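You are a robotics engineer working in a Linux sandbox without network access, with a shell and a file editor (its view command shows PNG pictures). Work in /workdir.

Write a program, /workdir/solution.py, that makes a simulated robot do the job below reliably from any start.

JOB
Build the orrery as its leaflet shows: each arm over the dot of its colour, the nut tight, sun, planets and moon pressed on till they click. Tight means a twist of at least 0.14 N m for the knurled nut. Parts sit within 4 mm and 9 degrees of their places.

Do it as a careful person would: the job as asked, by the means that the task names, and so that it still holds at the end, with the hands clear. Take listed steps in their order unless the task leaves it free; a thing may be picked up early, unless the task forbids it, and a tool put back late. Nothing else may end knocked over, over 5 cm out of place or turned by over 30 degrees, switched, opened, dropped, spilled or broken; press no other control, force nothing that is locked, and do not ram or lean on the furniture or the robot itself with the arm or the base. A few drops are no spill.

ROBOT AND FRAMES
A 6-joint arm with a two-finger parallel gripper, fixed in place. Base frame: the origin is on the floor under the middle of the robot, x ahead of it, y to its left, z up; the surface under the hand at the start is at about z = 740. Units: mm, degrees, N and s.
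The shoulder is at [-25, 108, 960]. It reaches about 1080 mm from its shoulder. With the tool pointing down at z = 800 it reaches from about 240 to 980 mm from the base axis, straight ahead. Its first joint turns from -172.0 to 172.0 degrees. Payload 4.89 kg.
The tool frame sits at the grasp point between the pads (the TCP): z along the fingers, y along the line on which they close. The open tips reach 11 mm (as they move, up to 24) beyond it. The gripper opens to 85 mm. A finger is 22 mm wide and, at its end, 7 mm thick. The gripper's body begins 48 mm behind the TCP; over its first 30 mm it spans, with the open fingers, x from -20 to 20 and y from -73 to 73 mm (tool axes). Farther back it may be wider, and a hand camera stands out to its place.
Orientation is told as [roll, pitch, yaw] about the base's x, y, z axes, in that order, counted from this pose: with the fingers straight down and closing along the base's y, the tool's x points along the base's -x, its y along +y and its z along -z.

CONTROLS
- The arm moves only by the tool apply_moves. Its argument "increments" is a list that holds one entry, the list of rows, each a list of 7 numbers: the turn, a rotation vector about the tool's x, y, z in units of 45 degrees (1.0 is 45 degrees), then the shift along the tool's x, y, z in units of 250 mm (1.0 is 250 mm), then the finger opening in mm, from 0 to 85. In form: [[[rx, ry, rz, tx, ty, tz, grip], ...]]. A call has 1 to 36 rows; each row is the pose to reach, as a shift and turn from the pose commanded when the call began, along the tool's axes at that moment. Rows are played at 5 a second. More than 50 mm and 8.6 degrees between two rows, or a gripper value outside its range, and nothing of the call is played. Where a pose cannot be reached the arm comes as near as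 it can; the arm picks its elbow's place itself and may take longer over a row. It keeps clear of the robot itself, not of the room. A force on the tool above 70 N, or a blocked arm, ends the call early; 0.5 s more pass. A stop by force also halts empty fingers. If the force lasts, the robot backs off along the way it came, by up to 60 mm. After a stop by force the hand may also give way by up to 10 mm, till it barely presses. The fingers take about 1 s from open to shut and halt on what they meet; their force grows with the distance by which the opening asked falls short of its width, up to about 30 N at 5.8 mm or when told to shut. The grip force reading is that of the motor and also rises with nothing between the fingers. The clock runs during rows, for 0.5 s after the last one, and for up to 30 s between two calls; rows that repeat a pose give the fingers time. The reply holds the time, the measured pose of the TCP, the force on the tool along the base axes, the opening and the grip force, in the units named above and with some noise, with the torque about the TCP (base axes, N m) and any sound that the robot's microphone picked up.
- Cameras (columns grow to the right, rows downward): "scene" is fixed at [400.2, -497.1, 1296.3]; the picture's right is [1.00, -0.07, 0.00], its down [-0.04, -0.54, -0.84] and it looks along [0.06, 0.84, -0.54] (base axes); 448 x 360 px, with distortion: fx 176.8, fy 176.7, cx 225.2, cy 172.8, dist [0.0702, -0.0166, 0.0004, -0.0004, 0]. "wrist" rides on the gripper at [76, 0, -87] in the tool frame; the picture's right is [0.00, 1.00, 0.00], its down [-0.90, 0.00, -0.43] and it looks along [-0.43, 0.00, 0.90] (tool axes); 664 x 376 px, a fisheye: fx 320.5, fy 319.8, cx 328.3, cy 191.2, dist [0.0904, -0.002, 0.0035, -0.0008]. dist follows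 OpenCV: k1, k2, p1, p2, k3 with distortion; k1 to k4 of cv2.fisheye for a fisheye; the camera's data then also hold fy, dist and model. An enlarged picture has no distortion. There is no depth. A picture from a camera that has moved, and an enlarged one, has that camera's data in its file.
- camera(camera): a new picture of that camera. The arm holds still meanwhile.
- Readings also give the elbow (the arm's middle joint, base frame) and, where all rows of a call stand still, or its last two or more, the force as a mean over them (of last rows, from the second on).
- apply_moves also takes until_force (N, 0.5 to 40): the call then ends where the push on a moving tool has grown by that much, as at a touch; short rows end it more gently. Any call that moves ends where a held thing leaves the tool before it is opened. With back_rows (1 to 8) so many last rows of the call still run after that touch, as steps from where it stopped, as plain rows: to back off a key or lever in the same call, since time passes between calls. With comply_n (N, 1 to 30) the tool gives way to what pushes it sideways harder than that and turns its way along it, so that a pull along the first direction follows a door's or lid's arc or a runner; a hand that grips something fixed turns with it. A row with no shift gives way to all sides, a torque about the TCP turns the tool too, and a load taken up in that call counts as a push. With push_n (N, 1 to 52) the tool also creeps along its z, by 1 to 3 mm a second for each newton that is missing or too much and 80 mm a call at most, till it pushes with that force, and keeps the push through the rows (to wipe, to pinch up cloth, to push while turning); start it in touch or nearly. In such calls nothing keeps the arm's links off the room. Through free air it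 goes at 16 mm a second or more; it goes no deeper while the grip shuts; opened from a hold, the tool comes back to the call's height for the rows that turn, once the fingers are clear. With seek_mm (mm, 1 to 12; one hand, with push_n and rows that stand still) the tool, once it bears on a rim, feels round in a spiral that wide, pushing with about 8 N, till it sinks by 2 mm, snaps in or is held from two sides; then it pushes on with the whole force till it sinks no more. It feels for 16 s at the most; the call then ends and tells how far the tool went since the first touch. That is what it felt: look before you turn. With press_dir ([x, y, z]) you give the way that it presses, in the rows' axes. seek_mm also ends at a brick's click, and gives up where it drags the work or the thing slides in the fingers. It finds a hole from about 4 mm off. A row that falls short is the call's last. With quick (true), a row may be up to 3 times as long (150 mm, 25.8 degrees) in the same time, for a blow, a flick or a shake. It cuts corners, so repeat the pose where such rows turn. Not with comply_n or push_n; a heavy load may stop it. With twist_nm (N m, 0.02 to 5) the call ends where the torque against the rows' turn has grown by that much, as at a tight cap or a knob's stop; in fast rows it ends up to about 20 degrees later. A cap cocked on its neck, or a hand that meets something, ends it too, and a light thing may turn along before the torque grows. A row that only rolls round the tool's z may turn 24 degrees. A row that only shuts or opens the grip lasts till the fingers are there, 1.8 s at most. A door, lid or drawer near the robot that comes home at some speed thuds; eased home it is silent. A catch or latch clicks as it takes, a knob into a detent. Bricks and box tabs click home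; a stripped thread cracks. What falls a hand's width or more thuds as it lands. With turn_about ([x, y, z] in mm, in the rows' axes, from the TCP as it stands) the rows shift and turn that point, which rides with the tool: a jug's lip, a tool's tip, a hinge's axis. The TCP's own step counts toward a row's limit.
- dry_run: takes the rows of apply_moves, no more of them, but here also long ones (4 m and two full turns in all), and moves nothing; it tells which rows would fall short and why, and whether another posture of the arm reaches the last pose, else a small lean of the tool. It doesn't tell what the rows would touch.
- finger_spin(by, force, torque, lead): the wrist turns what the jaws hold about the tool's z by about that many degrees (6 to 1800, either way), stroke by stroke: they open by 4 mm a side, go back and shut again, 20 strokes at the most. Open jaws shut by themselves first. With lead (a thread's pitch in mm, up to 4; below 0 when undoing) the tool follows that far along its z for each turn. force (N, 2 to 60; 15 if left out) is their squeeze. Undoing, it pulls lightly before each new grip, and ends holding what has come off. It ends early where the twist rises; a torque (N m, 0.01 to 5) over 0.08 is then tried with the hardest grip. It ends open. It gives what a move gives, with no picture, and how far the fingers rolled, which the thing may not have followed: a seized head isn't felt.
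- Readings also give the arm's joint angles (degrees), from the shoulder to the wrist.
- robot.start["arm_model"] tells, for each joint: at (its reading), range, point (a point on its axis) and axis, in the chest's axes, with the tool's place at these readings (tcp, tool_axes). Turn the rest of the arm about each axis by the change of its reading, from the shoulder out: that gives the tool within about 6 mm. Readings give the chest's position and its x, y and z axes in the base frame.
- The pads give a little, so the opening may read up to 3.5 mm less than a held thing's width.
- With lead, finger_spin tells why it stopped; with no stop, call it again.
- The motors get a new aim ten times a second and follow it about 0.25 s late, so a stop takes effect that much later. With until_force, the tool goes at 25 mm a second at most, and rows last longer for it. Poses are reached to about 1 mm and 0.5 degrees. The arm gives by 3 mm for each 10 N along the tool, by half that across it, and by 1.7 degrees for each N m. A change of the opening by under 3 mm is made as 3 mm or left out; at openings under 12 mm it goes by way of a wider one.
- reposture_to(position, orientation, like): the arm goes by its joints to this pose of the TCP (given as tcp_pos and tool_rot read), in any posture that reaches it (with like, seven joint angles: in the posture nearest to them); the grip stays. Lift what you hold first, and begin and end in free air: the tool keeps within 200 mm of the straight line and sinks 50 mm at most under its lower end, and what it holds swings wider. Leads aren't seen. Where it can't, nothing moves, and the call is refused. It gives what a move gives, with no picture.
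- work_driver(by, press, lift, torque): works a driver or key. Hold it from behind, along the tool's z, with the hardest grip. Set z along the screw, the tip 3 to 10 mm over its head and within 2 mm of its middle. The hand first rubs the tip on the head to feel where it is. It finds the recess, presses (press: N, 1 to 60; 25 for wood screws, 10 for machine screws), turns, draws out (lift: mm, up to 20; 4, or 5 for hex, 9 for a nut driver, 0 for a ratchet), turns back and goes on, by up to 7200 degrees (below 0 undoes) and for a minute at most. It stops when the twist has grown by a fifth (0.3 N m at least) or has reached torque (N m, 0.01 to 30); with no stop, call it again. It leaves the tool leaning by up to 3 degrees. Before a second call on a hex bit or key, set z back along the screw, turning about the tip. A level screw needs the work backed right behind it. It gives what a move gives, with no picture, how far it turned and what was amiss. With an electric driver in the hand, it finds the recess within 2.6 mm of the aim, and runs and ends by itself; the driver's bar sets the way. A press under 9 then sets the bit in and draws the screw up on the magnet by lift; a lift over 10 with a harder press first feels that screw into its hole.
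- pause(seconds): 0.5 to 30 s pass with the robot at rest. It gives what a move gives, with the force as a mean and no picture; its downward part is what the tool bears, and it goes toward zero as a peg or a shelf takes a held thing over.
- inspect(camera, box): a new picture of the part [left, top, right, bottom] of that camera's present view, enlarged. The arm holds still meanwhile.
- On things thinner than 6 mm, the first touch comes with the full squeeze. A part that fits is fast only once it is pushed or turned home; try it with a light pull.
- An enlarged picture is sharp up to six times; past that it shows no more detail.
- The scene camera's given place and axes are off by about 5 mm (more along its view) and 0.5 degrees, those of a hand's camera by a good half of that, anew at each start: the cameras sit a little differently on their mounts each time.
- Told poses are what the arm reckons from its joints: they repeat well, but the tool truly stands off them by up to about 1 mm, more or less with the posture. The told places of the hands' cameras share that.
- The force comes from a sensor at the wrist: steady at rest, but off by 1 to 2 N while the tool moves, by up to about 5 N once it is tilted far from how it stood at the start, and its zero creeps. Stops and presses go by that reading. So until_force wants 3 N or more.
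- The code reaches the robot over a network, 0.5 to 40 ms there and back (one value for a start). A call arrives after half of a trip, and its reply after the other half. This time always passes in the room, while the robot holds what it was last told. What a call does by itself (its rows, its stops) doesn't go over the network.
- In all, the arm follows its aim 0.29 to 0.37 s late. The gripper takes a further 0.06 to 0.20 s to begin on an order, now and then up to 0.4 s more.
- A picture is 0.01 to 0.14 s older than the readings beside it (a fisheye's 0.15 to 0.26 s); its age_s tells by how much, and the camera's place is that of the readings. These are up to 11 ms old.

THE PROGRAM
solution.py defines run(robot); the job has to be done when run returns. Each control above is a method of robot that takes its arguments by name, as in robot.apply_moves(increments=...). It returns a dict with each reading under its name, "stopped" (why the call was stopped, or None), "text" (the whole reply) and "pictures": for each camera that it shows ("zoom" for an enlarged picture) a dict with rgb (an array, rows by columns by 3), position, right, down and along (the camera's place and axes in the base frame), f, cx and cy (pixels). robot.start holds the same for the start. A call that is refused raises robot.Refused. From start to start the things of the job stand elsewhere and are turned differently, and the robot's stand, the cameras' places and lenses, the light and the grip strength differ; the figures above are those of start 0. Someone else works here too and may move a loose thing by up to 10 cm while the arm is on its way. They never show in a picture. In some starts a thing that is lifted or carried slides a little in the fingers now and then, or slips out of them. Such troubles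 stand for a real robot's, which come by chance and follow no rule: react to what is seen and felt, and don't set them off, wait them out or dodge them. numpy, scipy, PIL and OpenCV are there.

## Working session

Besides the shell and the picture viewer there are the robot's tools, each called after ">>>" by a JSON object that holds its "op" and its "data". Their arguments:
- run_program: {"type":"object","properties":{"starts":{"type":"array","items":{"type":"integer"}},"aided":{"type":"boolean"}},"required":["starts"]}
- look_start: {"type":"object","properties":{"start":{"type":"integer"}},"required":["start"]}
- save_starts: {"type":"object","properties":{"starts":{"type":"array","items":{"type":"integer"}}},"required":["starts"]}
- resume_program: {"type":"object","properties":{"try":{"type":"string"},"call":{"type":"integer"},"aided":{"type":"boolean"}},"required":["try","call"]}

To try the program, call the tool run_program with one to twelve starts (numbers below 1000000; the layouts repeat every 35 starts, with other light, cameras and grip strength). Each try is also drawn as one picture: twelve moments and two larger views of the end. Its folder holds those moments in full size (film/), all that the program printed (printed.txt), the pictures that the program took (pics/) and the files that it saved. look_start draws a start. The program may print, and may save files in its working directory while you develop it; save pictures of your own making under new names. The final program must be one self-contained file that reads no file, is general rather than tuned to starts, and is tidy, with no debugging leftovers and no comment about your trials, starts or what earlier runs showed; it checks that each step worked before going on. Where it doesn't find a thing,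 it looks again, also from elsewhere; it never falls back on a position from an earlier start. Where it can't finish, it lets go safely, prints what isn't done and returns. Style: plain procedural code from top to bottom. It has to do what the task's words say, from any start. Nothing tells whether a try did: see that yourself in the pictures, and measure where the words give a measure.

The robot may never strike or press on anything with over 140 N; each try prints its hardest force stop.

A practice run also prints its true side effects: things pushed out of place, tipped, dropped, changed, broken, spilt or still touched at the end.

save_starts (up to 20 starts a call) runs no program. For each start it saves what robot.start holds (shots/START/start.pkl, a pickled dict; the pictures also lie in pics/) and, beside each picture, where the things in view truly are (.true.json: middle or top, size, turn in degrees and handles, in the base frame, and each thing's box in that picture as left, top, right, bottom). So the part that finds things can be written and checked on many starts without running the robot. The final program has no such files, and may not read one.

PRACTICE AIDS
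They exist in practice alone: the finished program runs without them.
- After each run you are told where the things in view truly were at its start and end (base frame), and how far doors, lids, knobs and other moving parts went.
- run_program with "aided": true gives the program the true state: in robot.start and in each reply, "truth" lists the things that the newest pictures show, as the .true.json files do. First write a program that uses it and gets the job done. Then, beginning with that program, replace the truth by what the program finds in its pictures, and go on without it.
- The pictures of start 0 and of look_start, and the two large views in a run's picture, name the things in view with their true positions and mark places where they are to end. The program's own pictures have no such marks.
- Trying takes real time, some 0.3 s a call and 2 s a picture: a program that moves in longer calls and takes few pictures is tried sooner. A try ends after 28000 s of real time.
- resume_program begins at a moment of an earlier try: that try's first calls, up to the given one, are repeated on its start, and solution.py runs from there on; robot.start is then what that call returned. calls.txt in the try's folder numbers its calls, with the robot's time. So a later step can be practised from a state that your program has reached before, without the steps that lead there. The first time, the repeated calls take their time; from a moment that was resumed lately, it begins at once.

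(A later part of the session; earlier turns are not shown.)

```bash
cd /workdir && cat src/d_cam.py src/e_fit.py src/f_base.py
```

```text
# ---------------------------------------------------------------- pictures

def as_view(picture):
    """A picture with its camera's place, corrected for how the camera sits on its mount."""
    view = Record(rgb=picture["rgb"], told=picture, centre=np.array([picture["cx"], picture["cy"]]),
                  focal=np.array([picture["f"], picture.get("fy", picture["f"])]),
                  dist=picture.get("dist"), p=state.p, R=state.R, width=state.width)
    remount(view, state.mount)
    return view


def remount(view, mount):
    axes = np.array([view.told["right"], view.told["down"], view.told["along"]], float).T
    view.eye = view.told["position"] + axes @ mount[:3]
    view.axes = axes @ Rotation.from_rotvec(mount[3:], degrees=True).as_matrix()


def fisheye_radius(angle, k):
    return angle * (1 + angle ** 2 * (k[0] + angle ** 2 * (k[1] + angle ** 2 * (k[2] + angle ** 2 * k[3]))))


def project(view, points):
    """Pixels (column, row) of points."""
    v = (points - view.eye) @ view.axes
    if view.dist is None:
        return v[..., :2] / np.maximum(v[..., 2:], 1e-3) * view.focal + view.centre
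    off = np.maximum(length(v[..., :2]), 1e-9)
    radius = fisheye_radius(np.minimum(np.arctan2(off, v[..., 2]), 1.4), view.dist)
    return v[..., :2] * (radius / off)[..., None] * view.focal + view.centre


def rays(view, pixels):
    """Unit directions in which pixels look."""
    flat = (np.asarray(pixels, float) - view.centre) / view.focal
    off = np.maximum(length(flat), 1e-9)
    if view.dist is not None:
        angles = np.linspace(0, 1.4, 400)
        flat = flat * (np.tan(np.interp(off, fisheye_radius(angles, view.dist), angles)) / off)[..., None]
    return unit(np.concatenate([flat, np.ones_like(flat[..., :1])], -1) @ view.axes.T)


def on_level(view, pixels, z):
    """The points at height z that pixels show."""
    d = rays(view, pixels)
    return view.eye + d * ((z - view.eye[2]) / np.minimum(d[..., 2:], -1e-3))


def sample(image, pixels):
    """Image values at pixels, which may lie between whole ones."""
    flat = np.asarray(pixels, np.float32).reshape(-1, 2)
    padded = np.resize(flat, (-(-len(flat) // 1024) * 1024, 2)).reshape(-1, 1024, 2)
    values = cv2.remap(image, padded, None, cv2.INTER_LINEAR, borderMode=cv2.BORDER_REPLICATE)
    return values.reshape(-1, *image.shape[2:])[:len(flat)].reshape(np.shape(pixels)[:-1] + image.shape[2:])


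def in_picture(view, pixels, margin=0.0):
    size = np.array(view.rgb.shape[1::-1])
    return np.all((pixels >= margin) & (pixels <= size - 1 - margin), -1)


def read_camera(start):
    """The wrist camera's lens and its told place on the tool."""
    view = as_view(start["pictures"]["wrist"])
    return Record(centre=view.centre, focal=view.focal, dist=view.dist, rgb=view.rgb,
                  eye=state.R.T @ (view.eye - state.p), axes=state.R.T @ view.axes)


def camera_at(p, R):
    """The wrist camera as it would stand with the tool at this pose."""
    lens = state.lens
    return Record(centre=lens.centre, focal=lens.focal, dist=lens.dist, rgb=lens.rgb,
                  eye=p + R @ lens.eye, axes=R @ lens.axes)


def wide_view():
    return as_view(state.robot.camera(camera="wrist")["pictures"]["wrist"])


def close_view(point, radius):
    """An enlarged picture of all within radius of a point."""
    camera = camera_at(state.p, state.R)
    half = min(max(camera.focal[0] * radius / length(point - camera.eye), 40), 185)
    size = np.array(camera.rgb.shape[1::-1])
    middle = np.clip(project(camera, point), half, size - half)
    box = [int(round(v)) for v in (*(middle - half), *(middle + half))]
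    return as_view(state.robot.inspect(camera="wrist", box=box)["pictures"]["zoom"])


def viewing_pose(point, distance, yaw, lean, raised=0.0):
    """The pose from which the camera sees point, raised by so many degrees from the picture's middle."""
    R = tool_frame(yaw, lean)
    sight = state.lens.axes @ [0, -np.sin(np.radians(raised)), np.cos(np.radians(raised))]
    return point - R @ (state.lens.eye + sight * distance), R


# ---------------------------------------------------------------- fitting outlines to pictures
# An outline is an array of rows [x, y, z, tx, ty, tz, shown]: points on an edge, its direction there,
# and 0 where the thing itself hides the point.

def across(axis):
    """Two unit vectors square to axis and to each other."""
    first = unit(np.cross(axis, [0.31, 0.93, 0.17]))
    return first, np.cross(unit(axis), first)


def circle(centre, radius, axis=UP, count=40):
    u, v = across(axis)
    a = np.linspace(0, 2 * np.pi, count, endpoint=False)[:, None]
    return np.hstack([centre + radius * (np.cos(a) * u + np.sin(a) * v), np.cos(a) * v - np.sin(a) * u, np.ones_like(a)])


def line(a, b, count=8):
    return np.hstack([np.linspace(a, b, count), np.tile([*unit(np.subtract(b, a)), 1.0], (count, 1))])


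def hexagon(centre, flats, count=5):
    corners = centre + heading(30 + 60.0 * np.arange(7)) * flats / np.sqrt(3)
    return np.vstack([line(a + (b - a) * 0.15, a + (b - a) * 0.85, count) for a, b in zip(corners, corners[1:])])


def placed(outline, at, axes):
    return np.hstack([outline[:, :3] @ axes.T + at, outline[:, 3:6] @ axes.T, outline[:, 6:]])


def ball_rim(centre, radius, eye, count=48):
    back = radius / length(eye - centre)
    return circle(centre + (eye - centre) * back ** 2, radius * np.sqrt(1 - back ** 2), eye - centre, count)


def rod_sides(a, b, radius, eye, count=8):
    side = unit(np.cross(b - a, eye - a)) * radius
    return np.vstack([line(a + side, b + side, count), line(a - side, b - side, count)])


def colours(view):
    """The picture in Lab, lightly smoothed."""
    if not hasattr(view, "lab"):
        view.lab = cv2.cvtColor(cv2.GaussianBlur(view.rgb.astype(np.float32) / 255, (0, 0), 1.0), cv2.COLOR_RGB2Lab)
    return view.lab


def outline_pixels(view, outline):
    """Where an outline falls in a picture, and its normals there."""
    pixels = project(view, outline[..., :3])
    along = unit(project(view, outline[..., :3] + 0.05 * outline[..., 3:6]) - pixels)
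    return pixels, along[..., ::-1] * [1, -1]


def usable(view, outline, pixels):
    return (outline[..., 6] > 0) & shown(view, pixels)


def edge_score(view, outline, spread=1.5):
    """How well outlines (the last two axes) lie on edges of the picture, from 0 to 1."""
    lab = colours(view)
    pixels, normals = outline_pixels(view, outline)
    over = length(sample(lab, pixels + spread * normals) - sample(lab, pixels - spread * normals))
    sideways = spread * normals[..., ::-1] * [1, -1]
    along = length(sample(lab, pixels + sideways) - sample(lab, pixels - sideways))
    strength = np.maximum(over - along - 0.5, 0)
    seen = usable(view, outline, pixels)
    return (seen * strength / (strength + 4)).sum(-1) / np.maximum(seen.sum(-1), 0.5 * outline[..., 6].sum(-1) + 1)


def best_shift(views, outline_of, reach, step=0.5):
    """The level shift of at most reach that lays outline_of(view) best on the pictures' edges, and its score."""
    grid = np.mgrid[-reach:reach + 1e-6:step, -reach:reach + 1e-6:step].reshape(2, -1).T
    shifts, scores = np.pad(grid[length(grid) <= reach], ((0, 0), (0, 5))), 0
    for view in views:
        outline = outline_of(view)
        spread = max(1.5, 0.7 * step * view.focal[0] / length(outline[0, :3] - view.eye))
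        scores = scores + edge_score(view, outline + shifts[:, None], spread)
    return shifts[scores.argmax(), :3], scores.max()


def find_edges(view, outline, reach):
    """For each point of an outline, the clearest edge within reach (mm) along its normal."""
    pixels, normals = outline_pixels(view, outline)
    scale = length(outline[:, :3] - view.eye).mean() / view.focal[0]
    steps = np.linspace(-1, 1, 25) * max(reach / scale, 2.5)
    places = pixels[:, None] + normals[:, None] * steps[:, None]
    lab = colours(view)
    slope = length(sample(lab, places + normals[:, None]) - sample(lab, places - normals[:, None]))
    peaks = (slope[:, 1:-1] >= slope[:, :-2]) & (slope[:, 1:-1] > slope[:, 2:])
    merit = peaks * np.sqrt(slope[:, 1:-1]) * (1 - 0.6 * np.linspace(-1, 1, 23) ** 2)
    best, rows = merit.argmax(1) + 1, np.arange(len(pixels))
    before, peak, after = (slope[rows, best + i] for i in (-1, 0, 1))
    offset = steps[best] + (steps[1] - steps[0]) * np.clip(0.5 * (after - before) / (2 * peak - before - after + 1e-6), -1, 1)
    weight = (merit.max(1) > 0) * usable(view, outline, pixels) * np.clip((peak - 1.2) / 4, 0, 1)
    return Record(pixels=pixels + normals * offset[:, None], normals=normals, weight=weight, scale=scale,
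                  seen=usable(view, outline, pixels))


def fit_outline(views, outline_of, guess, reaches=(1.2, 0.6, 0.4), doubt=5.0):
    """Moves the parameters of outline_of(parameters, view) till it lies on the pictures' edges.

    doubt tells how far each parameter may be from the guess. Gives the parameters and the share
    of the outline that then lies on an edge.
    """
    guess = values = np.array(guess, float)
    for reach in reaches:
        found = [find_edges(view, outline_of(values, view), reach) for view in views]

        def gaps(x):
            return [((project(view, outline_of(x, view)[:, :3]) - edges.pixels) * edges.normals).sum(1) * edges.scale
                    for view, edges in zip(views, found)]

        def costs(x):
            off = np.concatenate(gaps(x)) * weight / (0.3 * reach)
            return np.r_[0.3 * reach * np.sign(off) * np.sqrt(np.log1p(off ** 2)), 0.15 * (x - guess) / doubt]

        weight = np.concatenate([edges.weight for edges in found])
        values = least_squares(costs, values, max_nfev=12).x
    seen = np.concatenate([edges.seen for edges in found])
    near = np.abs(np.concatenate(gaps(values))) < max(0.25, 0.8 * found[0].scale)
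    return values, (near & (weight > 0.25)).sum() / max(seen.sum(), 0.3 * len(seen))


def fit_anywhere(views, outline_of, at, rises, reach):
    """Fits the place of outline_of(place, view), searching about the line of sight to at, at these heights over it."""
    sight, starts = np.mean([(view.eye - at) / (view.eye - at)[2] for view in views], 0), []
    for start in at + np.outer(rises, sight):
        shift, score = best_shift(views, lambda view: outline_of(start, view), reach, reach / 13)
        starts.append((start + shift, score))
    starts = sorted(starts, key=lambda start: -start[1])[:4]
    return max((fit_outline(views, outline_of, start, (1.5, 0.9, 0.5, 0.35)) for start, _ in starts), key=lambda fit: fit[1])


def hand_boxes(width):
    """The hand as boxes in its own axes, for the finger on the +y side and the middle: (low, high) corners."""
    half, tip = width / 2, tip_reach(width)
    return [([-11, half, tip - 38], [11, half + 7.5, tip]),
            ([-11, half + 7, tip - 38], [11, half + 12, tip - 14]),
            ([-14, half - 1, tip - 52], [14, half + 30, tip - 36]),
            ([-20, min(half, 8), -80], [20, half + 16, tip - 50 if width < 30 else -48]),
            ([-20, half - 2, -50], [20, half + 16, tip - 38])]


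def finger_mask(view):
    """Where the fingers are in a picture."""
    if not hasattr(view, "fingers"):
        view.fingers = np.zeros(view.rgb.shape[:2], np.uint8)
        for mirror in ([1, 1, 1], [1, -1, 1]):
            for low, high in hand_boxes(view.width):
                corners = np.array(np.meshgrid(*zip(np.array(low) - 0.7, np.array(high) + 0.7))).reshape(3, -1).T
                pixels = project(view, view.p + (corners * mirror) @ view.R.T)
                cv2.fillConvexPoly(view.fingers, cv2.convexHull(np.clip(pixels, -9000, 9000).astype(np.int32)), 1)
    return view.fingers


def shown(view, pixels, margin=3):
    """Which pixels lie in the picture and clear of the fingers."""
    return in_picture(view, pixels, margin) & (sample(finger_mask(view), pixels) == 0)


def level_grid(corner, count, step, z):
    """Points of a square grid; x grows along a row and y from row to row."""
    y, x = np.mgrid[:count, :count] * step
    return np.stack([x + corner[0], y + corner[1], np.full(x.shape, float(z))], -1)


def disc(radius):
    size = 2 * int(round(radius)) + 1
    return cv2.getStructuringElement(cv2.MORPH_ELLIPSE, (size, size))


def from_above(view, image, grid):
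    """An image of the view laid out on a level grid, and which points of the grid the view shows."""
    pixels = project(view, grid).astype(np.float32)
    blur = 0.45 * length(grid[0, 1] - grid[0, 0]) * view.focal[0] / (view.eye[2] - grid[0, 0, 2])
    if blur > 1:
        image = cv2.GaussianBlur(image, (0, 0), blur)
    free = cv2.remap(1 - finger_mask(view), pixels, None, cv2.INTER_NEAREST)
    return cv2.remap(image, pixels, None, cv2.INTER_LINEAR, borderMode=cv2.BORDER_REPLICATE), free.astype(np.float32)


def outline_maps(views, grid, outlines):
    """For each flat outline, how well the views show it about each point of a level grid."""
    step = length(grid[0, 1] - grid[0, 0])
    edges, count = 0, 0
    for view in views:
        lab, free = from_above(view, colours(view), grid)
        dx, dy = cv2.Sobel(lab, -1, 1, 0) / 4, cv2.Sobel(lab, -1, 0, 1) / 4
        power = (dx ** 2 + dy ** 2).sum(-1)
        free = cv2.erode(free, disc(2))
        edges = edges + np.dstack([(dx ** 2 - dy ** 2).sum(-1), (2 * dx * dy).sum(-1)]) * (free / (power + 150))[..., None]
        count = count + free
    edges = edges / np.maximum(count, 1)[..., None]
    maps = []
    for outline in outlines:
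        half = int(np.abs(outline[:, :2]).max() / step) + 2
        kernel = np.zeros((2 * half + 1, 2 * half + 1, 2), np.float32)
        column, row = (outline[:, :2] / step + half).round().astype(int).T
        tx, ty = outline[:, 3:5].T
        np.add.at(kernel, (row, column), np.stack([ty ** 2 - tx ** 2, -2 * tx * ty], -1) / len(outline))
        maps.append(sum(cv2.filter2D(edges[..., i], -1, kernel[..., i]) for i in (0, 1)))
    return np.array(maps)


def peaks(scores, grid, count, least):
    """The best points of a map, with their scores."""
    rows, columns = np.nonzero((scores >= cv2.dilate(scores, disc(7))) & (scores > least))
    best = np.argsort(-scores[rows, columns])[:count]
    return [(grid[rows[i], columns[i]], scores[rows[i], columns[i]]) for i in best]


# ---------------------------------------------------------------- colours

HUES = {"red": (-10, 20, 0.5), "purple": (52, 30, 0.22), "blue": (128, 32, 0.18), "green": (-140, 27, 0.28),
        "orange": (-51, 15, 0.6), "yellow": (-84, 15, 0.65), "brass": (-72, 32, 0.45)}
WHITE_TINT = np.array([-0.25, 0.2])


def log_colours(view):
    logs = np.log(cv2.GaussianBlur(view.rgb.astype(np.float32), (0, 0), 0.8) + 6)
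    return np.dstack([logs[..., 0] - logs[..., 1], logs[..., 2] - logs[..., 1], logs.mean(-1)])


def tints(view):
    """For each pixel: how much redder, bluer and brighter it is than the table (logarithms)."""
    if not hasattr(view, "tint"):
        view.tint = log_colours(view) - state.wood
        wood = (length(view.tint[..., :2]) < 0.05) & (np.abs(view.tint[..., 2]) < 0.6)
        if wood.mean() > 0.12:
            view.tint[..., 2] -= np.median(view.tint[wood, 2])
    return view.tint


def likeness(tint, colour):
    """How much tints look like a colour, from 0 to 1."""
    off = tint[..., :2] - WHITE_TINT
    if colour == "glossy black":
        grey = np.clip((0.12 - length(tint[..., :2] - 0.55 * WHITE_TINT)) / 0.04, 0, 1) * (tint[..., 2] < 0.5)
        return np.maximum(grey.astype(np.float32), likeness(tint, "black"))
    if colour in ("black", "white"):
        shade = -0.35 - tint[..., 2] if colour == "black" else tint[..., 2] - 0.3
        return (np.clip(shade / 0.25, 0, 1) * np.clip((0.42 - length(off)) / 0.12, 0, 1)).astype(np.float32)
    hue, spread, least = HUES[colour]
    wrong = np.abs(wrapped(np.degrees(np.arctan2(off[..., 1], off[..., 0])) - hue))
    return (np.clip((length(off) - least) / 0.15, 0, 1) * np.clip((spread - wrong) / 8, 0, 1)).astype(np.float32)


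def tints_at(views, points):
    """The tints of points in all views that show them."""
    return np.vstack([sample(tints(view), pixels)[shown(view, pixels)]
                      for view in views for pixels in [project(view, points)]])


def colour_costs(samples):
    """For each colour of the arms, how badly it fits tints of which glare may have paled many."""
    off = samples[:, :2] - WHITE_TINT
    off = np.median(off[length(off) >= np.quantile(length(off), 0.5)], 0)
    return np.array([length(off) * 2.5 if colour == "black"
                     else abs(wrapped(bearing(off) - HUES[colour][0])) / 25 + 4 * max(0.0, HUES[colour][2] - length(off))
                     for colour in ARMS])


# ---------------------------------------------------------------- the base and the camera's mount

def dial_outline(place, view=None):
    """The six dots of a dial at place = (x, y, yaw). A fourth number tells how much higher than it is the dial seems."""
    middle = at_height(place, DIAL + sum(place[3:]))
    return np.vstack([circle(middle + heading(place[2] + 60 * k) * DOT_CIRCLE, DOT_RADIUS, count=24) for k in range(6)])


def fit_dial(view, place, reach):
    shift, _ = best_shift([view], lambda _: dial_outline(place), reach, 1.0)
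    return fit_outline([view], dial_outline, [*(place[:2] + shift[:2]), *place[2:]], (2.5, 1.5, 1.0, 0.6), doubt=10.0)


def spot_dial(view, middle, radius):
    """The place of the dial within radius of middle, if the view shows it."""
    grid = level_grid(middle[:2] - radius, int(radius / 0.75), 1.5, DIAL)
    yaws = np.arange(0.0, 60.0, 4.0)
    maps = outline_maps([view], grid, [dial_outline([0, 0, yaw]) for yaw in yaws])
    for point, _ in peaks(maps.max(0), grid, 3, 0.15):
        column, row = ((point - grid[0, 0])[:2] / 1.5).round().astype(int)
        place, quality = fit_dial(view, np.r_[point[:2], yaws[maps[:, row, column].argmax()]], 2)
        if quality > 0.55:
            return place
    return None


def dot_costs(views, place):
    """For each dot of a dial, how badly each colour fits it."""
    dots = at_height(place, DIAL) + heading(place[2] + 60 * np.arange(6)) * DOT_CIRCLE
    samples = [tints_at(views, circle(dot, 5.0, count=12)[:, :3]) for dot in dots]
    return [np.minimum(colour_costs(one), 4.0) if len(one) else np.zeros(6) for one in samples]


def read_dots(views, place):
    """The bearing of each colour's dot, counted from the dial's yaw."""
    return {list(ARMS)[colour]: 60.0 * k for k, colour in zip(*linear_sum_assignment(dot_costs(views, place)))}


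def fit_mount(views, places):
    """How the camera sits on its mount, from views of the dial from several sides."""
    found = [find_edges(view, dial_outline(place), 0.6) for view, place in zip(views, places)]

    def gaps(x):
        outline = dial_outline(x[:3])[:, :3]
        for view in views:
            remount(view, x[3:])
        return np.concatenate([((project(view, outline) - edges.pixels) * edges.normals).sum(1) * edges.scale * edges.weight
                               for view, edges in zip(views, found)] + [x[3:6] / 30, x[6:] / 3])

    fit = least_squares(gaps, np.r_[places[-1][:3], state.mount], loss="soft_l1", f_scale=0.2)
    return fit.x[:3], fit.x[3:], np.sqrt(np.mean(gaps(fit.x) ** 2))
```

```bash
cd /workdir && cat src/g_parts.py src/g_qfallen.py
```

```text
# ---------------------------------------------------------------- the parts
# A ring (gear, arm, nut) is at the middle of its underside, a sphere at the middle of its ball.
# Its axes have z upwards as it is mounted, and x along an arm's bar or towards a flat of the hole.

def drum(radius, low, high, x=0.0):
    """Points on an upright cylinder."""
    flat = np.mgrid[-radius:radius:2.0, -radius:radius:2.0, 0:1].reshape(3, -1).T
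    rim = heading(np.linspace(0, 360, int(3 * radius) + 3)) * radius
    return [x, 0, 0] + np.vstack([flat[length(flat) < radius] + UP * z for z in (low, high)]
                                 + [rim + UP * z for z in np.linspace(low, high, int((high - low) / 6) + 2)])


def globe(radius, count):
    """Points on a ball."""
    z = np.linspace(-1, 1, count)[:, None]
    return radius * (heading(137.508 * np.arange(count)) * np.sqrt(1 - z ** 2) + UP * z)


def make_arm(colour):
    reach, height = ARMS[colour]
    posts = [reach] + [MOON_POST] * (colour == "blue")
    shape = [drum(HUB_RADIUS, 0, 12), drum(FOOT_RADIUS, 0, BAR_HEIGHT, reach)] + [drum(6, 0, height, x) for x in posts]
    shape += [drum(4, 0, BAR_HEIGHT, x) for x in np.arange(15, posts[-1], 5.0)]
    return Record(name=colour + " arm", kind="arm", colour=colour, width=2 * HUB_RADIUS, height=12.0,
                  reach=reach, posts=posts, shape=np.vstack(shape))


def make_sphere(name):
    colour, radius = SPHERES[name]
    stem, sleeve, brim = radius + SLEEVE, 8.0 if name == "sun" else 6.0, 20.0 if colour == "purple" else 0.0
    shape = [globe(0.96 * radius, int(4 * radius ** 2)), drum(sleeve, -stem, -radius), drum(max(brim, 1.0), -0.8, 0.8)]
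    return Record(name=name, kind="sphere", colour=colour, width=2 * max(radius, brim), radius=radius, stem=stem,
                  sleeve=sleeve, brim=brim, shape=np.vstack(shape))


def make_parts():
    """The parts by name, in the order in which they are mounted."""
    rings = [Record(name="gear", kind="gear", width=54.0, height=10.0, shape=np.vstack([drum(27, 0, 6), drum(13, 0, 10)])),
             *map(make_arm, ARMS), Record(name="nut", kind="nut", width=27.0, height=12.0, shape=drum(13.5, 0, 12))]
    for i, ring in enumerate(rings):
        ring.seat, ring.pivot = SEAT + sum(below.height for below in rings[:i]), getattr(ring, "reach", 0.0)
    parts = rings + [make_sphere(name) for name in SPHERES]
    for part in parts:
        part.at, part.axes, part.mounted, part.fell, part.failed = None, np.eye(3), False, False, []
    return {part.name: part for part in parts}


def cloud(part, at, axes):
    return part.shape @ axes.T + at


def mounted_pose(part):
    """Where a part belongs on the orrery."""
    if part.kind != "sphere":
        return at_height(state.base, part.seat), turn(UP, state.base[2] + (state.dots[part.colour] if part.kind == "arm" else 0))
    return pin_place(part) + UP * (part.stem - PIN_LENGTH), np.eye(3)


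def pin_place(part):
    """The top of the pin that takes a sphere."""
    if part.name == "sun":
        return at_height(state.base, THREAD_TOP)
    colour, out = ("blue", MOON_POST) if part.name == "moon" else (part.colour, ARMS[part.colour][0])
    return at_height(state.base, PIN_TOP) + heading(state.base[2] + state.dots[colour]) * out


def top_outline(part):
    """The edges of a ring's upper face, in its own axes."""
    top = UP * part.height
    if part.kind == "nut":
        return np.vstack([circle(top, 12.5), circle(top, 3.3, count=24)])
    return np.vstack([circle(top, HUB_RADIUS), hexagon(top, HOLE_FLATS)])


def bar_outline(part, far):
    return np.vstack([line([17, side, BAR_HEIGHT], [far, side, BAR_HEIGHT], 10) for side in (-4, 4)])


def sphere_outline(part, at, axis, eye):
    """The ball's rim (48 points), then the edges of the sleeve and of the planet's ring, as seen from eye."""
    end = at - axis * part.stem
    mouth = np.vstack([circle(end, part.sleeve, axis, 20), circle(end, part.sleeve - 4, axis, 8)])
    if (eye - end) @ axis > 0:
        mouth[:, 6] = (mouth[:, :3] - end) @ (eye - end) > 0
        mouth[20:, 6] = 0
    outline = np.vstack([ball_rim(at, part.radius, eye), mouth,
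                         rod_sides(end + axis * 0.7, end + axis * 8, part.sleeve, eye)])
    if part.brim:
        face = axis * np.sign((eye - at) @ axis) * 0.8
        crossing = eye + (outline[:, :3] - eye) * (((at - eye) @ axis) / ((outline[:, :3] - eye) @ axis))[:, None]
        outline[((outline[:, :3] - at) @ face < 0) & (length(crossing - at) < part.brim + 0.5), 6] = 0
        outline = np.vstack([outline, circle(at + face, part.brim, axis, 48)])
    sight = unit(outline[48:, :3] - eye)
    behind = (length(np.cross(sight, at - eye)) < part.radius + 0.4) & (length(outline[48:, :3] - eye) > length(at - eye))
    outline[48:][behind, 6] = 0
    return outline


def part_outline(part, at, axes, eye):
    if part.kind == "sphere":
        return sphere_outline(part, at, axes[:, 2], eye)
    return placed(top_outline(part), at, axes)


def fit_part(views, part, at, axes, doubt, reaches=(1.5, 0.9, 0.5, 0.35), frame=np.eye(3), outline=part_outline):
    """Fits a part's pose to pictures. doubt is for three shifts and three turns in the given frame."""
    def pose(x):
        return at + frame @ x[:3], Rotation.from_rotvec(frame @ x[3:], degrees=True).as_matrix() @ axes

    x, quality = fit_outline(views, lambda x, view: outline(part, *pose(x), view.eye), np.zeros(6), reaches,
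                             np.array(doubt))
    return *pose(x), quality


def sleeve_foot(part, at, tilt):
    """The height of the lowest point of a sphere's sleeve."""
    return at[2] - part.stem * np.cos(np.radians(tilt)) - part.sleeve * np.sin(np.radians(tilt))


def fit_sphere(views, part, at):
    """The pose of a sphere whose ball is near at, and how well the views bear it out."""
    def evidence(at, axes):
        foot = sleeve_foot(part, at, angle_between(axes[:, :, 2], UP)) - TABLE
        total = 10 * np.minimum(foot + 1.5, 0) - 1.5 * np.clip(foot, 0, 4)
        for view in views:
            outlines = np.array([sphere_outline(part, at, one[:, 2], view.eye)[48:] for one in axes])
            total += (edge_score(view, outlines, view.focal[0] / 600) - 0.25) * outlines[..., 6].sum(-1)
            sleeves = at - axes[:, None, :, 2] * (part.radius + np.array([3.0, 5.0, 7.0]))[:, None]
            brass = likeness(sample(tints(view), project(view, sleeves)), "brass").mean(1)
            total += (brass - 0.5) * outlines[:, 28:44, 6].sum(-1) / 2
        return total

    def rim(x, view):
        return ball_rim(x, part.radius, view.eye)

    rises, reach = np.arange(max(TABLE + part.radius - 1 - at[2], -26), 27, 2.0), max(part.radius, 7.0)
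    centres = [fit_anywhere(views, rim, at, rises, reach)[0]]
    standing = centres[0]
    if part.brim:
        centres.append(fit_outline(views, rim, at, (3.5, 2.0, 1.0, 0.5), 10.0)[0])
        standing = fit_anywhere(views, lambda x, view: sphere_outline(part, x, UP, view.eye), at, rises, 7.0)[0]
    lying = np.array([turn(UP, yaw) @ turn([0, 1, 0], tilt) for tilt in (45, 58, 68, 77, 86, 97, 109, 128, 148, 162, 175)
                      for yaw in range(0, 360, 6 if tilt < 120 else 15)])
    fits = [fit_part(views, part, standing, np.eye(3), [3, 3, 3, 0.01, 0.01, 0.01])]
    fits += [fit_part(views, part, centre, lying[i], [2, 2, 2, 4, 4, 6], (1.0, 0.6, 0.35))
             for centre in centres for i in np.argsort(-evidence(centre, lying))[:4]]
    merits = [evidence(at, axes[None])[0] + 60 * quality + 6 * (i == 0) for i, (at, axes, quality) in enumerate(fits)]
    return fits[int(np.argmax(merits))]


def fit_ring(views, part, at, yaw):
    """The pose of a ring that lies flat near at, and how well the views bear it out."""
    def outline_of(x, view):
        bar = [bar_outline(part, part.reach - 13)] if part.kind == "arm" else []
        return placed(np.vstack([top_outline(part)] + bar), x[:3], turn(UP, x[3]))

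    at = at + best_shift(views[:1], lambda _: placed(top_outline(part)[:40], at, np.eye(3)), 2.5)[0]
    if part.kind == "gear":
        yaw = max(np.arange(0.0, 60.0, 3.0), key=lambda a: sum(edge_score(view, outline_of([*at, a], view)) for view in views))
    x, quality = fit_outline(views, outline_of, [*at, yaw], (1.5, 0.9, 0.5, 0.35), np.array([4, 4, 1.0, 5]))
    return x[:3], turn(UP, x[3]), quality


def arm_direction(views, part, at):
    """The bearing at which the views show this arm's bar leaving a hub at this place, and how clearly."""
    shape = np.vstack([bar_outline(part, part.reach - 13), circle([part.reach, 0, BAR_HEIGHT], FOOT_RADIUS, count=14)])
    yaws = np.arange(0.0, 360.0, 1.0)
    outlines = np.array([placed(shape, at, turn(UP, yaw)) for yaw in yaws])
    scores = np.array([edge_score(view, outlines, max(1.5, view.focal[0] / 350)) for view in views])
    scores = np.sort(scores, 0)[-3:].mean(0)
    yaw = yaws[scores.argmax()]
    paint = tints_at(views, at + UP * BAR_HEIGHT + heading(yaw) * np.linspace(20, part.reach - 15, 12)[:, None])
    costs = colour_costs(paint) if len(paint) else np.full(6, 9.0)
    return yaw, scores.max() * (list(ARMS)[costs.argmin()] == part.colour)


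def look_alikes(part):
    """Places on other parts and on the dial that could be taken for this part."""
    places = []
    for other in state.parts.values():
        if other is not part and other.at is not None and other.kind != "sphere":
            spots = [0] + (other.posts if other.kind == "arm" else [])
            places += [other.at + other.axes[:, 0] * out for out in spots
                       if part.kind != "sphere" or other.kind == "arm"]
    if part.kind == "sphere" and part.colour in state.dots:
        places.append(dot_place(part.colour))
    if part.colour == "yellow" if part.kind == "sphere" else True:
        places.append(at_height(state.base, DIAL))
    return np.array([place[:2] for place in places] + [[1e6, 1e6]])


def dot_place(colour):
    return at_height(state.base, DIAL) + heading(state.base[2] + state.dots[colour]) * DOT_CIRCLE


def ball_map(views, grid, part):
    """How much each point of a grid looks like the middle of the part's ball."""
    step = length(grid[0, 1] - grid[0, 0])
    half = int((1.25 * part.radius + 5) / step)
    out = length(np.mgrid[-half:half + 1, -half:half + 1].T) * step
    inner, outer = out < part.radius - 1, (out > 1.25 * part.radius + 1) & (out < half * step)
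    kernel = (inner / inner.sum() - 1.3 * outer / outer.sum()).astype(np.float32)
    total, count = 0, 0
    for view in views:
        like, free = from_above(view, likeness(tints(view), part.colour), grid)
        free = cv2.erode(free, disc(0.7 * part.radius / step))
        total, count = total + free * cv2.filter2D(like, -1, kernel), count + free
    return total / (count + 0.3)


def sightings(views, part, middle, radius):
    """Places within about radius of middle where the views may show a part, the likeliest first."""
    def grid_at(z, step):
        return level_grid(middle[:2] - radius, int(2 * radius / step), step, z)

    found = []
    if part.kind == "sphere":
        for z in [middle[2]] if middle[2] > HEX_TOP else TABLE + 0.9 * part.radius + np.array([0, 11, 23]):
            grid = grid_at(z, 1.0 if radius < 200 else 2.0)
            found += [(at, score, 0.0) for at, score in peaks(ball_map(views, grid, part), grid, 8, 0.2)]
    else:
        grid = grid_at(TABLE + part.height, 1.0)
        outer, inner = {"gear": (26.0, 6.5), "arm": (HUB_RADIUS, 6.5), "nut": (12.7, 3.3)}[part.kind]
        maps = outline_maps(views, grid, [circle(np.zeros(3), r, count=64) for r in (outer, inner)])
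        for at, score in peaks(np.sqrt(np.maximum(maps, 0.02).prod(0)), grid, 14, 0.17):
            at = at_height(at, TABLE)
            yaw, clear = arm_direction(views, part, at) if part.kind == "arm" else (0.0, 1.0)
            found += [(at, score * clear, yaw)] * bool(clear > 0.25)
    taken, best = look_alikes(part), []
    for at, score, yaw in sorted(found, key=lambda sighting: -sighting[1]):
        if length(taken - at[:2]).min() > 11 or at[2] > HEX_TOP:
            best.append(Record(at=at, yaw=yaw, score=score))
            taken = np.vstack([taken, at[:2]])
    return best


# ---------------------------------------------------------------- rings that have fallen and lie anyhow

def drum_outline(low, high, radius, eye, around, along):
    """The rims and sides of cylinders between the points low and high, as seen from eye."""
    low, high = low[..., None, :], high[..., None, :]
    axis = unit(high - low)
    side = unit(np.cross(axis, eye - low))
    front, a = np.cross(side, axis), np.linspace(0, 2 * np.pi, around, endpoint=False)[:, None] + 0.1
    pieces = [(end + radius * (np.cos(a) * side + np.sin(a) * front), np.cos(a) * front - np.sin(a) * side,
               (((eye - end) * facing).sum(-1, keepdims=True) > 0) | (np.sin(a) > 0)) for end, facing in ((low, -axis), (high, axis))]
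    pieces += [(low + (high - low) * np.linspace(0.15, 0.85, along)[:, None] + radius * edge, axis, 1.0) for edge in (side, -side)]
    return np.concatenate([np.concatenate([points, tangents + 0 * points, visible + 0 * points[..., :1]], -1)
                           for points, tangents, visible in pieces], -2)


def ring_outline(part, at, axes, eye, detail=2):
    """The edges of a whole ring, for any number of poses."""
    def point(x, z):
        return at + axes[..., 0] * x + axes[..., 2] * z

    drums = {"gear": [(0, 0, 6, 26, 10, 1), (0, 6, 10, 13, 8, 0), (0, 0, 10, 6.5, 4, 0)],
             "nut": [(0, 0, 12, 13, 12, 2), (0, 0, 12, 3.3, 4, 0)], "arm": [(0, 0, 12, HUB_RADIUS, 8, 1)]}[part.kind]
    outlines = []
    if part.kind == "arm":
        collar = ARMS[part.colour][1] - PIN_LENGTH
        drums += [(part.reach, 0, BAR_HEIGHT, FOOT_RADIUS, 6, 0)] + [(x, 6, collar - 3, 2.3, 0, 5) for x in part.posts]
        drums += [(x, collar - 3, collar, 6, 2, 0) for x in part.posts]
        side = unit(np.cross(axes[..., 0], eye - at))
        half = 4 * np.abs((side * axes[..., 1]).sum(-1)) + 2 * np.abs((side * axes[..., 2]).sum(-1))
        outlines.append(drum_outline(point(5, 2), point(part.reach - 3, 2), half[..., None, None], eye, 0, 8 * detail))
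    outlines += [drum_outline(point(x, low), point(x, high), radius, eye, around * detail, along * detail)
                 for x, low, high, radius, around, along in drums]
    return np.concatenate(outlines, -2)


def edge_field(view, blur):
    """For twelve directions, how clear an edge across that direction lies within about blur mm of each pixel."""
    if not hasattr(view, "fields"):
        dx, dy = cv2.Sobel(colours(view), -1, 1, 0) / 4, cv2.Sobel(colours(view), -1, 0, 1) / 4
        cos, sin = (dx ** 2 - dy ** 2).sum(-1), (2 * dx * dy).sum(-1)
        strength, direction = np.clip((np.hypot(cos, sin) ** 0.5 - 2) / 4, 0, 1), np.degrees(np.arctan2(sin, cos)) / 2
        view.fields = {0: [strength * np.clip(1.7 - np.abs(wrapped(direction - 15 * k, 180)) / 15, 0, 1) for k in range(12)]}
    if blur not in view.fields:
        size = blur * view.focal[0] / (view.eye[2] - TABLE)
        view.fields[blur] = np.array([cv2.GaussianBlur(cv2.dilate(one, disc(size)), (0, 0), size / 2) for one in view.fields[0]])
    return view.fields[blur]


def pose_scores(views, part, at, axes, blur):
    """How well each of many poses of a ring lies on the edges of the views that show it."""
    total, count = np.zeros(len(at)), np.zeros(len(at))
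    for view in views:
        inside = np.nonzero(shown(view, project(view, at + axes[..., 0] * part.pivot / 2)))[0]
        for some in np.array_split(inside, len(inside) // 3000 + 1) if len(inside) else []:
            outlines = ring_outline(part, at[some], axes[some], view.eye, 1)
            pixels, normals = outline_pixels(view, outlines)
            seen = usable(view, outlines, pixels)
            column, row = np.moveaxis((pixels * seen[..., None] + 0.5).astype(int), -1, 0)
            direction = (np.degrees(np.arctan2(normals[..., 1], normals[..., 0])) / 15).round().astype(int) % 12
            total[some] += np.where(seen, edge_field(view, blur)[direction, row, column], 0.3 * outlines[..., 6]).sum(-1) / outlines[..., 6].sum(-1)
            count[some] += 1
    return total / np.maximum(count, 2)


def evolve(views, part, at, axes):
    """Varies guessed poses and keeps the best, round by round on sharper pictures. Gives the best of all."""
    for blur in (2.0, 1.4, 1.0, 0.7, 0.5):
        parents = np.arange(len(at)).repeat(25)
        spread = 0.8 * blur * (np.arange(len(parents)) % 25 > 0)[:, None] * state.random.normal(size=(len(parents), 6))
        pivot = at[parents] + axes[parents, :, 0] * part.pivot + spread[:, :3]
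        axes = axes[parents] @ Rotation.from_rotvec(spread[:, 3:] / [20, part.pivot + 15, part.pivot + 15]).as_matrix()
        at = pivot - axes[..., 0] * part.pivot
        best = np.argsort(-pose_scores(views, part, at, axes, blur))[:20]
        at, axes = at[best], axes[best]
    return at[0], axes[0]


def foot_sightings(views, part, middle, radius):
    """Places where the views may show the coloured foot of an arm, the likeliest first."""
    foot, found, best = Record(colour=part.colour.replace("black", "glossy black"), radius=8.0), [], []
    for z in TABLE + np.arange(4.0, 100, 6):
        grid = level_grid(middle[:2] - radius, int(radius), 2.0, z)
        found += peaks(ball_map(views, grid, foot), grid, 6, 0.08)
    taken = [dot_place(part.colour)] + [other.at for other in state.parts.values() if other.kind == "sphere" and other.at is not None]
    for at, _ in sorted(found, key=lambda peak: -peak[1] * (0.3 if length(np.array(taken) - peak[0]).min() < 14 else 1.0)):
        if all(length((at - other) * [1, 1, 0.5]) > 13 for other in best):
            best.append(at)
    return best[:5]


def arm_guesses(views, part, middle, radius):
    """All ways in which an arm may lie with its foot where one is seen."""
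    axes = Rotation.from_euler("xyz", np.mgrid[-180:180:20, -40:41:8, 0:360:4].reshape(3, -1).T, degrees=True).as_matrix()
    for foot in foot_sightings(views, part, middle, radius):
        at = foot - axes @ [part.reach, 0, 2]
        above = (at[:, 2] > TABLE - 8) & (foot[2] + axes[:, 2, 2] * ARMS[part.colour][1] > TABLE - 6)
        yield at[above], axes[above]


def wheel_guesses(views, part, middle, radius):
    """The gear or nut flat, aslant or on edge, on the table, a board or the dial, wherever the table is not bare."""
    places = level_grid(middle[:2] - radius, int(radius / 1.5), 3.0, 0).reshape(-1, 3)
    places = places[length(look_alikes(part) - places[:, None, :2]).min(1) > 11]
    for tilt, yaws in ((0, [0]), (25, range(0, 360, 90)), (90, range(0, 180, 20))):
        for level in (TABLE, TABLE + 11, DIAL):
            centres = places + UP * (level + part.width / 2 * np.sin(np.radians(tilt)) + part.height / 2 * np.cos(np.radians(tilt)))
            seen = [(shown(view, pixels), length(sample(tints(view), pixels)[:, :2]) < 0.07)
                    for view in views for pixels in [project(view, centres)]]
            centres = centres[sum(visible & bare for visible, bare in seen) < 0.3 * sum(visible for visible, _ in seen)]
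            for axes in (turn(heading(yaw), tilt) for yaw in yaws):
                yield centres - axes[:, 2] * part.height / 2, np.tile(axes, (len(centres), 1, 1))


def fit_fallen(views, part, middle, radius):
    """Poses of a ring that may have fallen within radius of middle, each with how well the views bear it out; the best first."""
    if part.kind == "sphere" or not part.fell:
        return []
    guesses = list((arm_guesses if part.kind == "arm" else wheel_guesses)(views, part, middle, radius))
    if not sum(len(at) for at, _ in guesses):
        return []
    at, axes = (np.concatenate(values) for values in zip(*guesses))
    scores, pivots, fits = pose_scores(views, part, at, axes, 2.0), at + axes[..., 0] * part.pivot, []
    while len(fits) < 14 and scores.max() > 0:
        alike = np.maximum(length(at - at[scores.argmax()]), length(pivots - pivots[scores.argmax()])) < 9 + 0.3 * part.pivot
        best = np.argsort(-scores * alike)[:20]
        scores[alike] = 0
        pose = evolve(views, part, at[best], axes[best])
        seeing = [view for view in views if shown(view, project(view, cloud(part, *pose))).mean() > 0.6]
        fits.append(fit_part(seeing, part, *pose, [3, 3, 3, 5, 5, 5], outline=ring_outline) if len(seeing) > 1 else (*pose, 0.0))
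    return sorted(fits, key=lambda fit: -fit[2])
```

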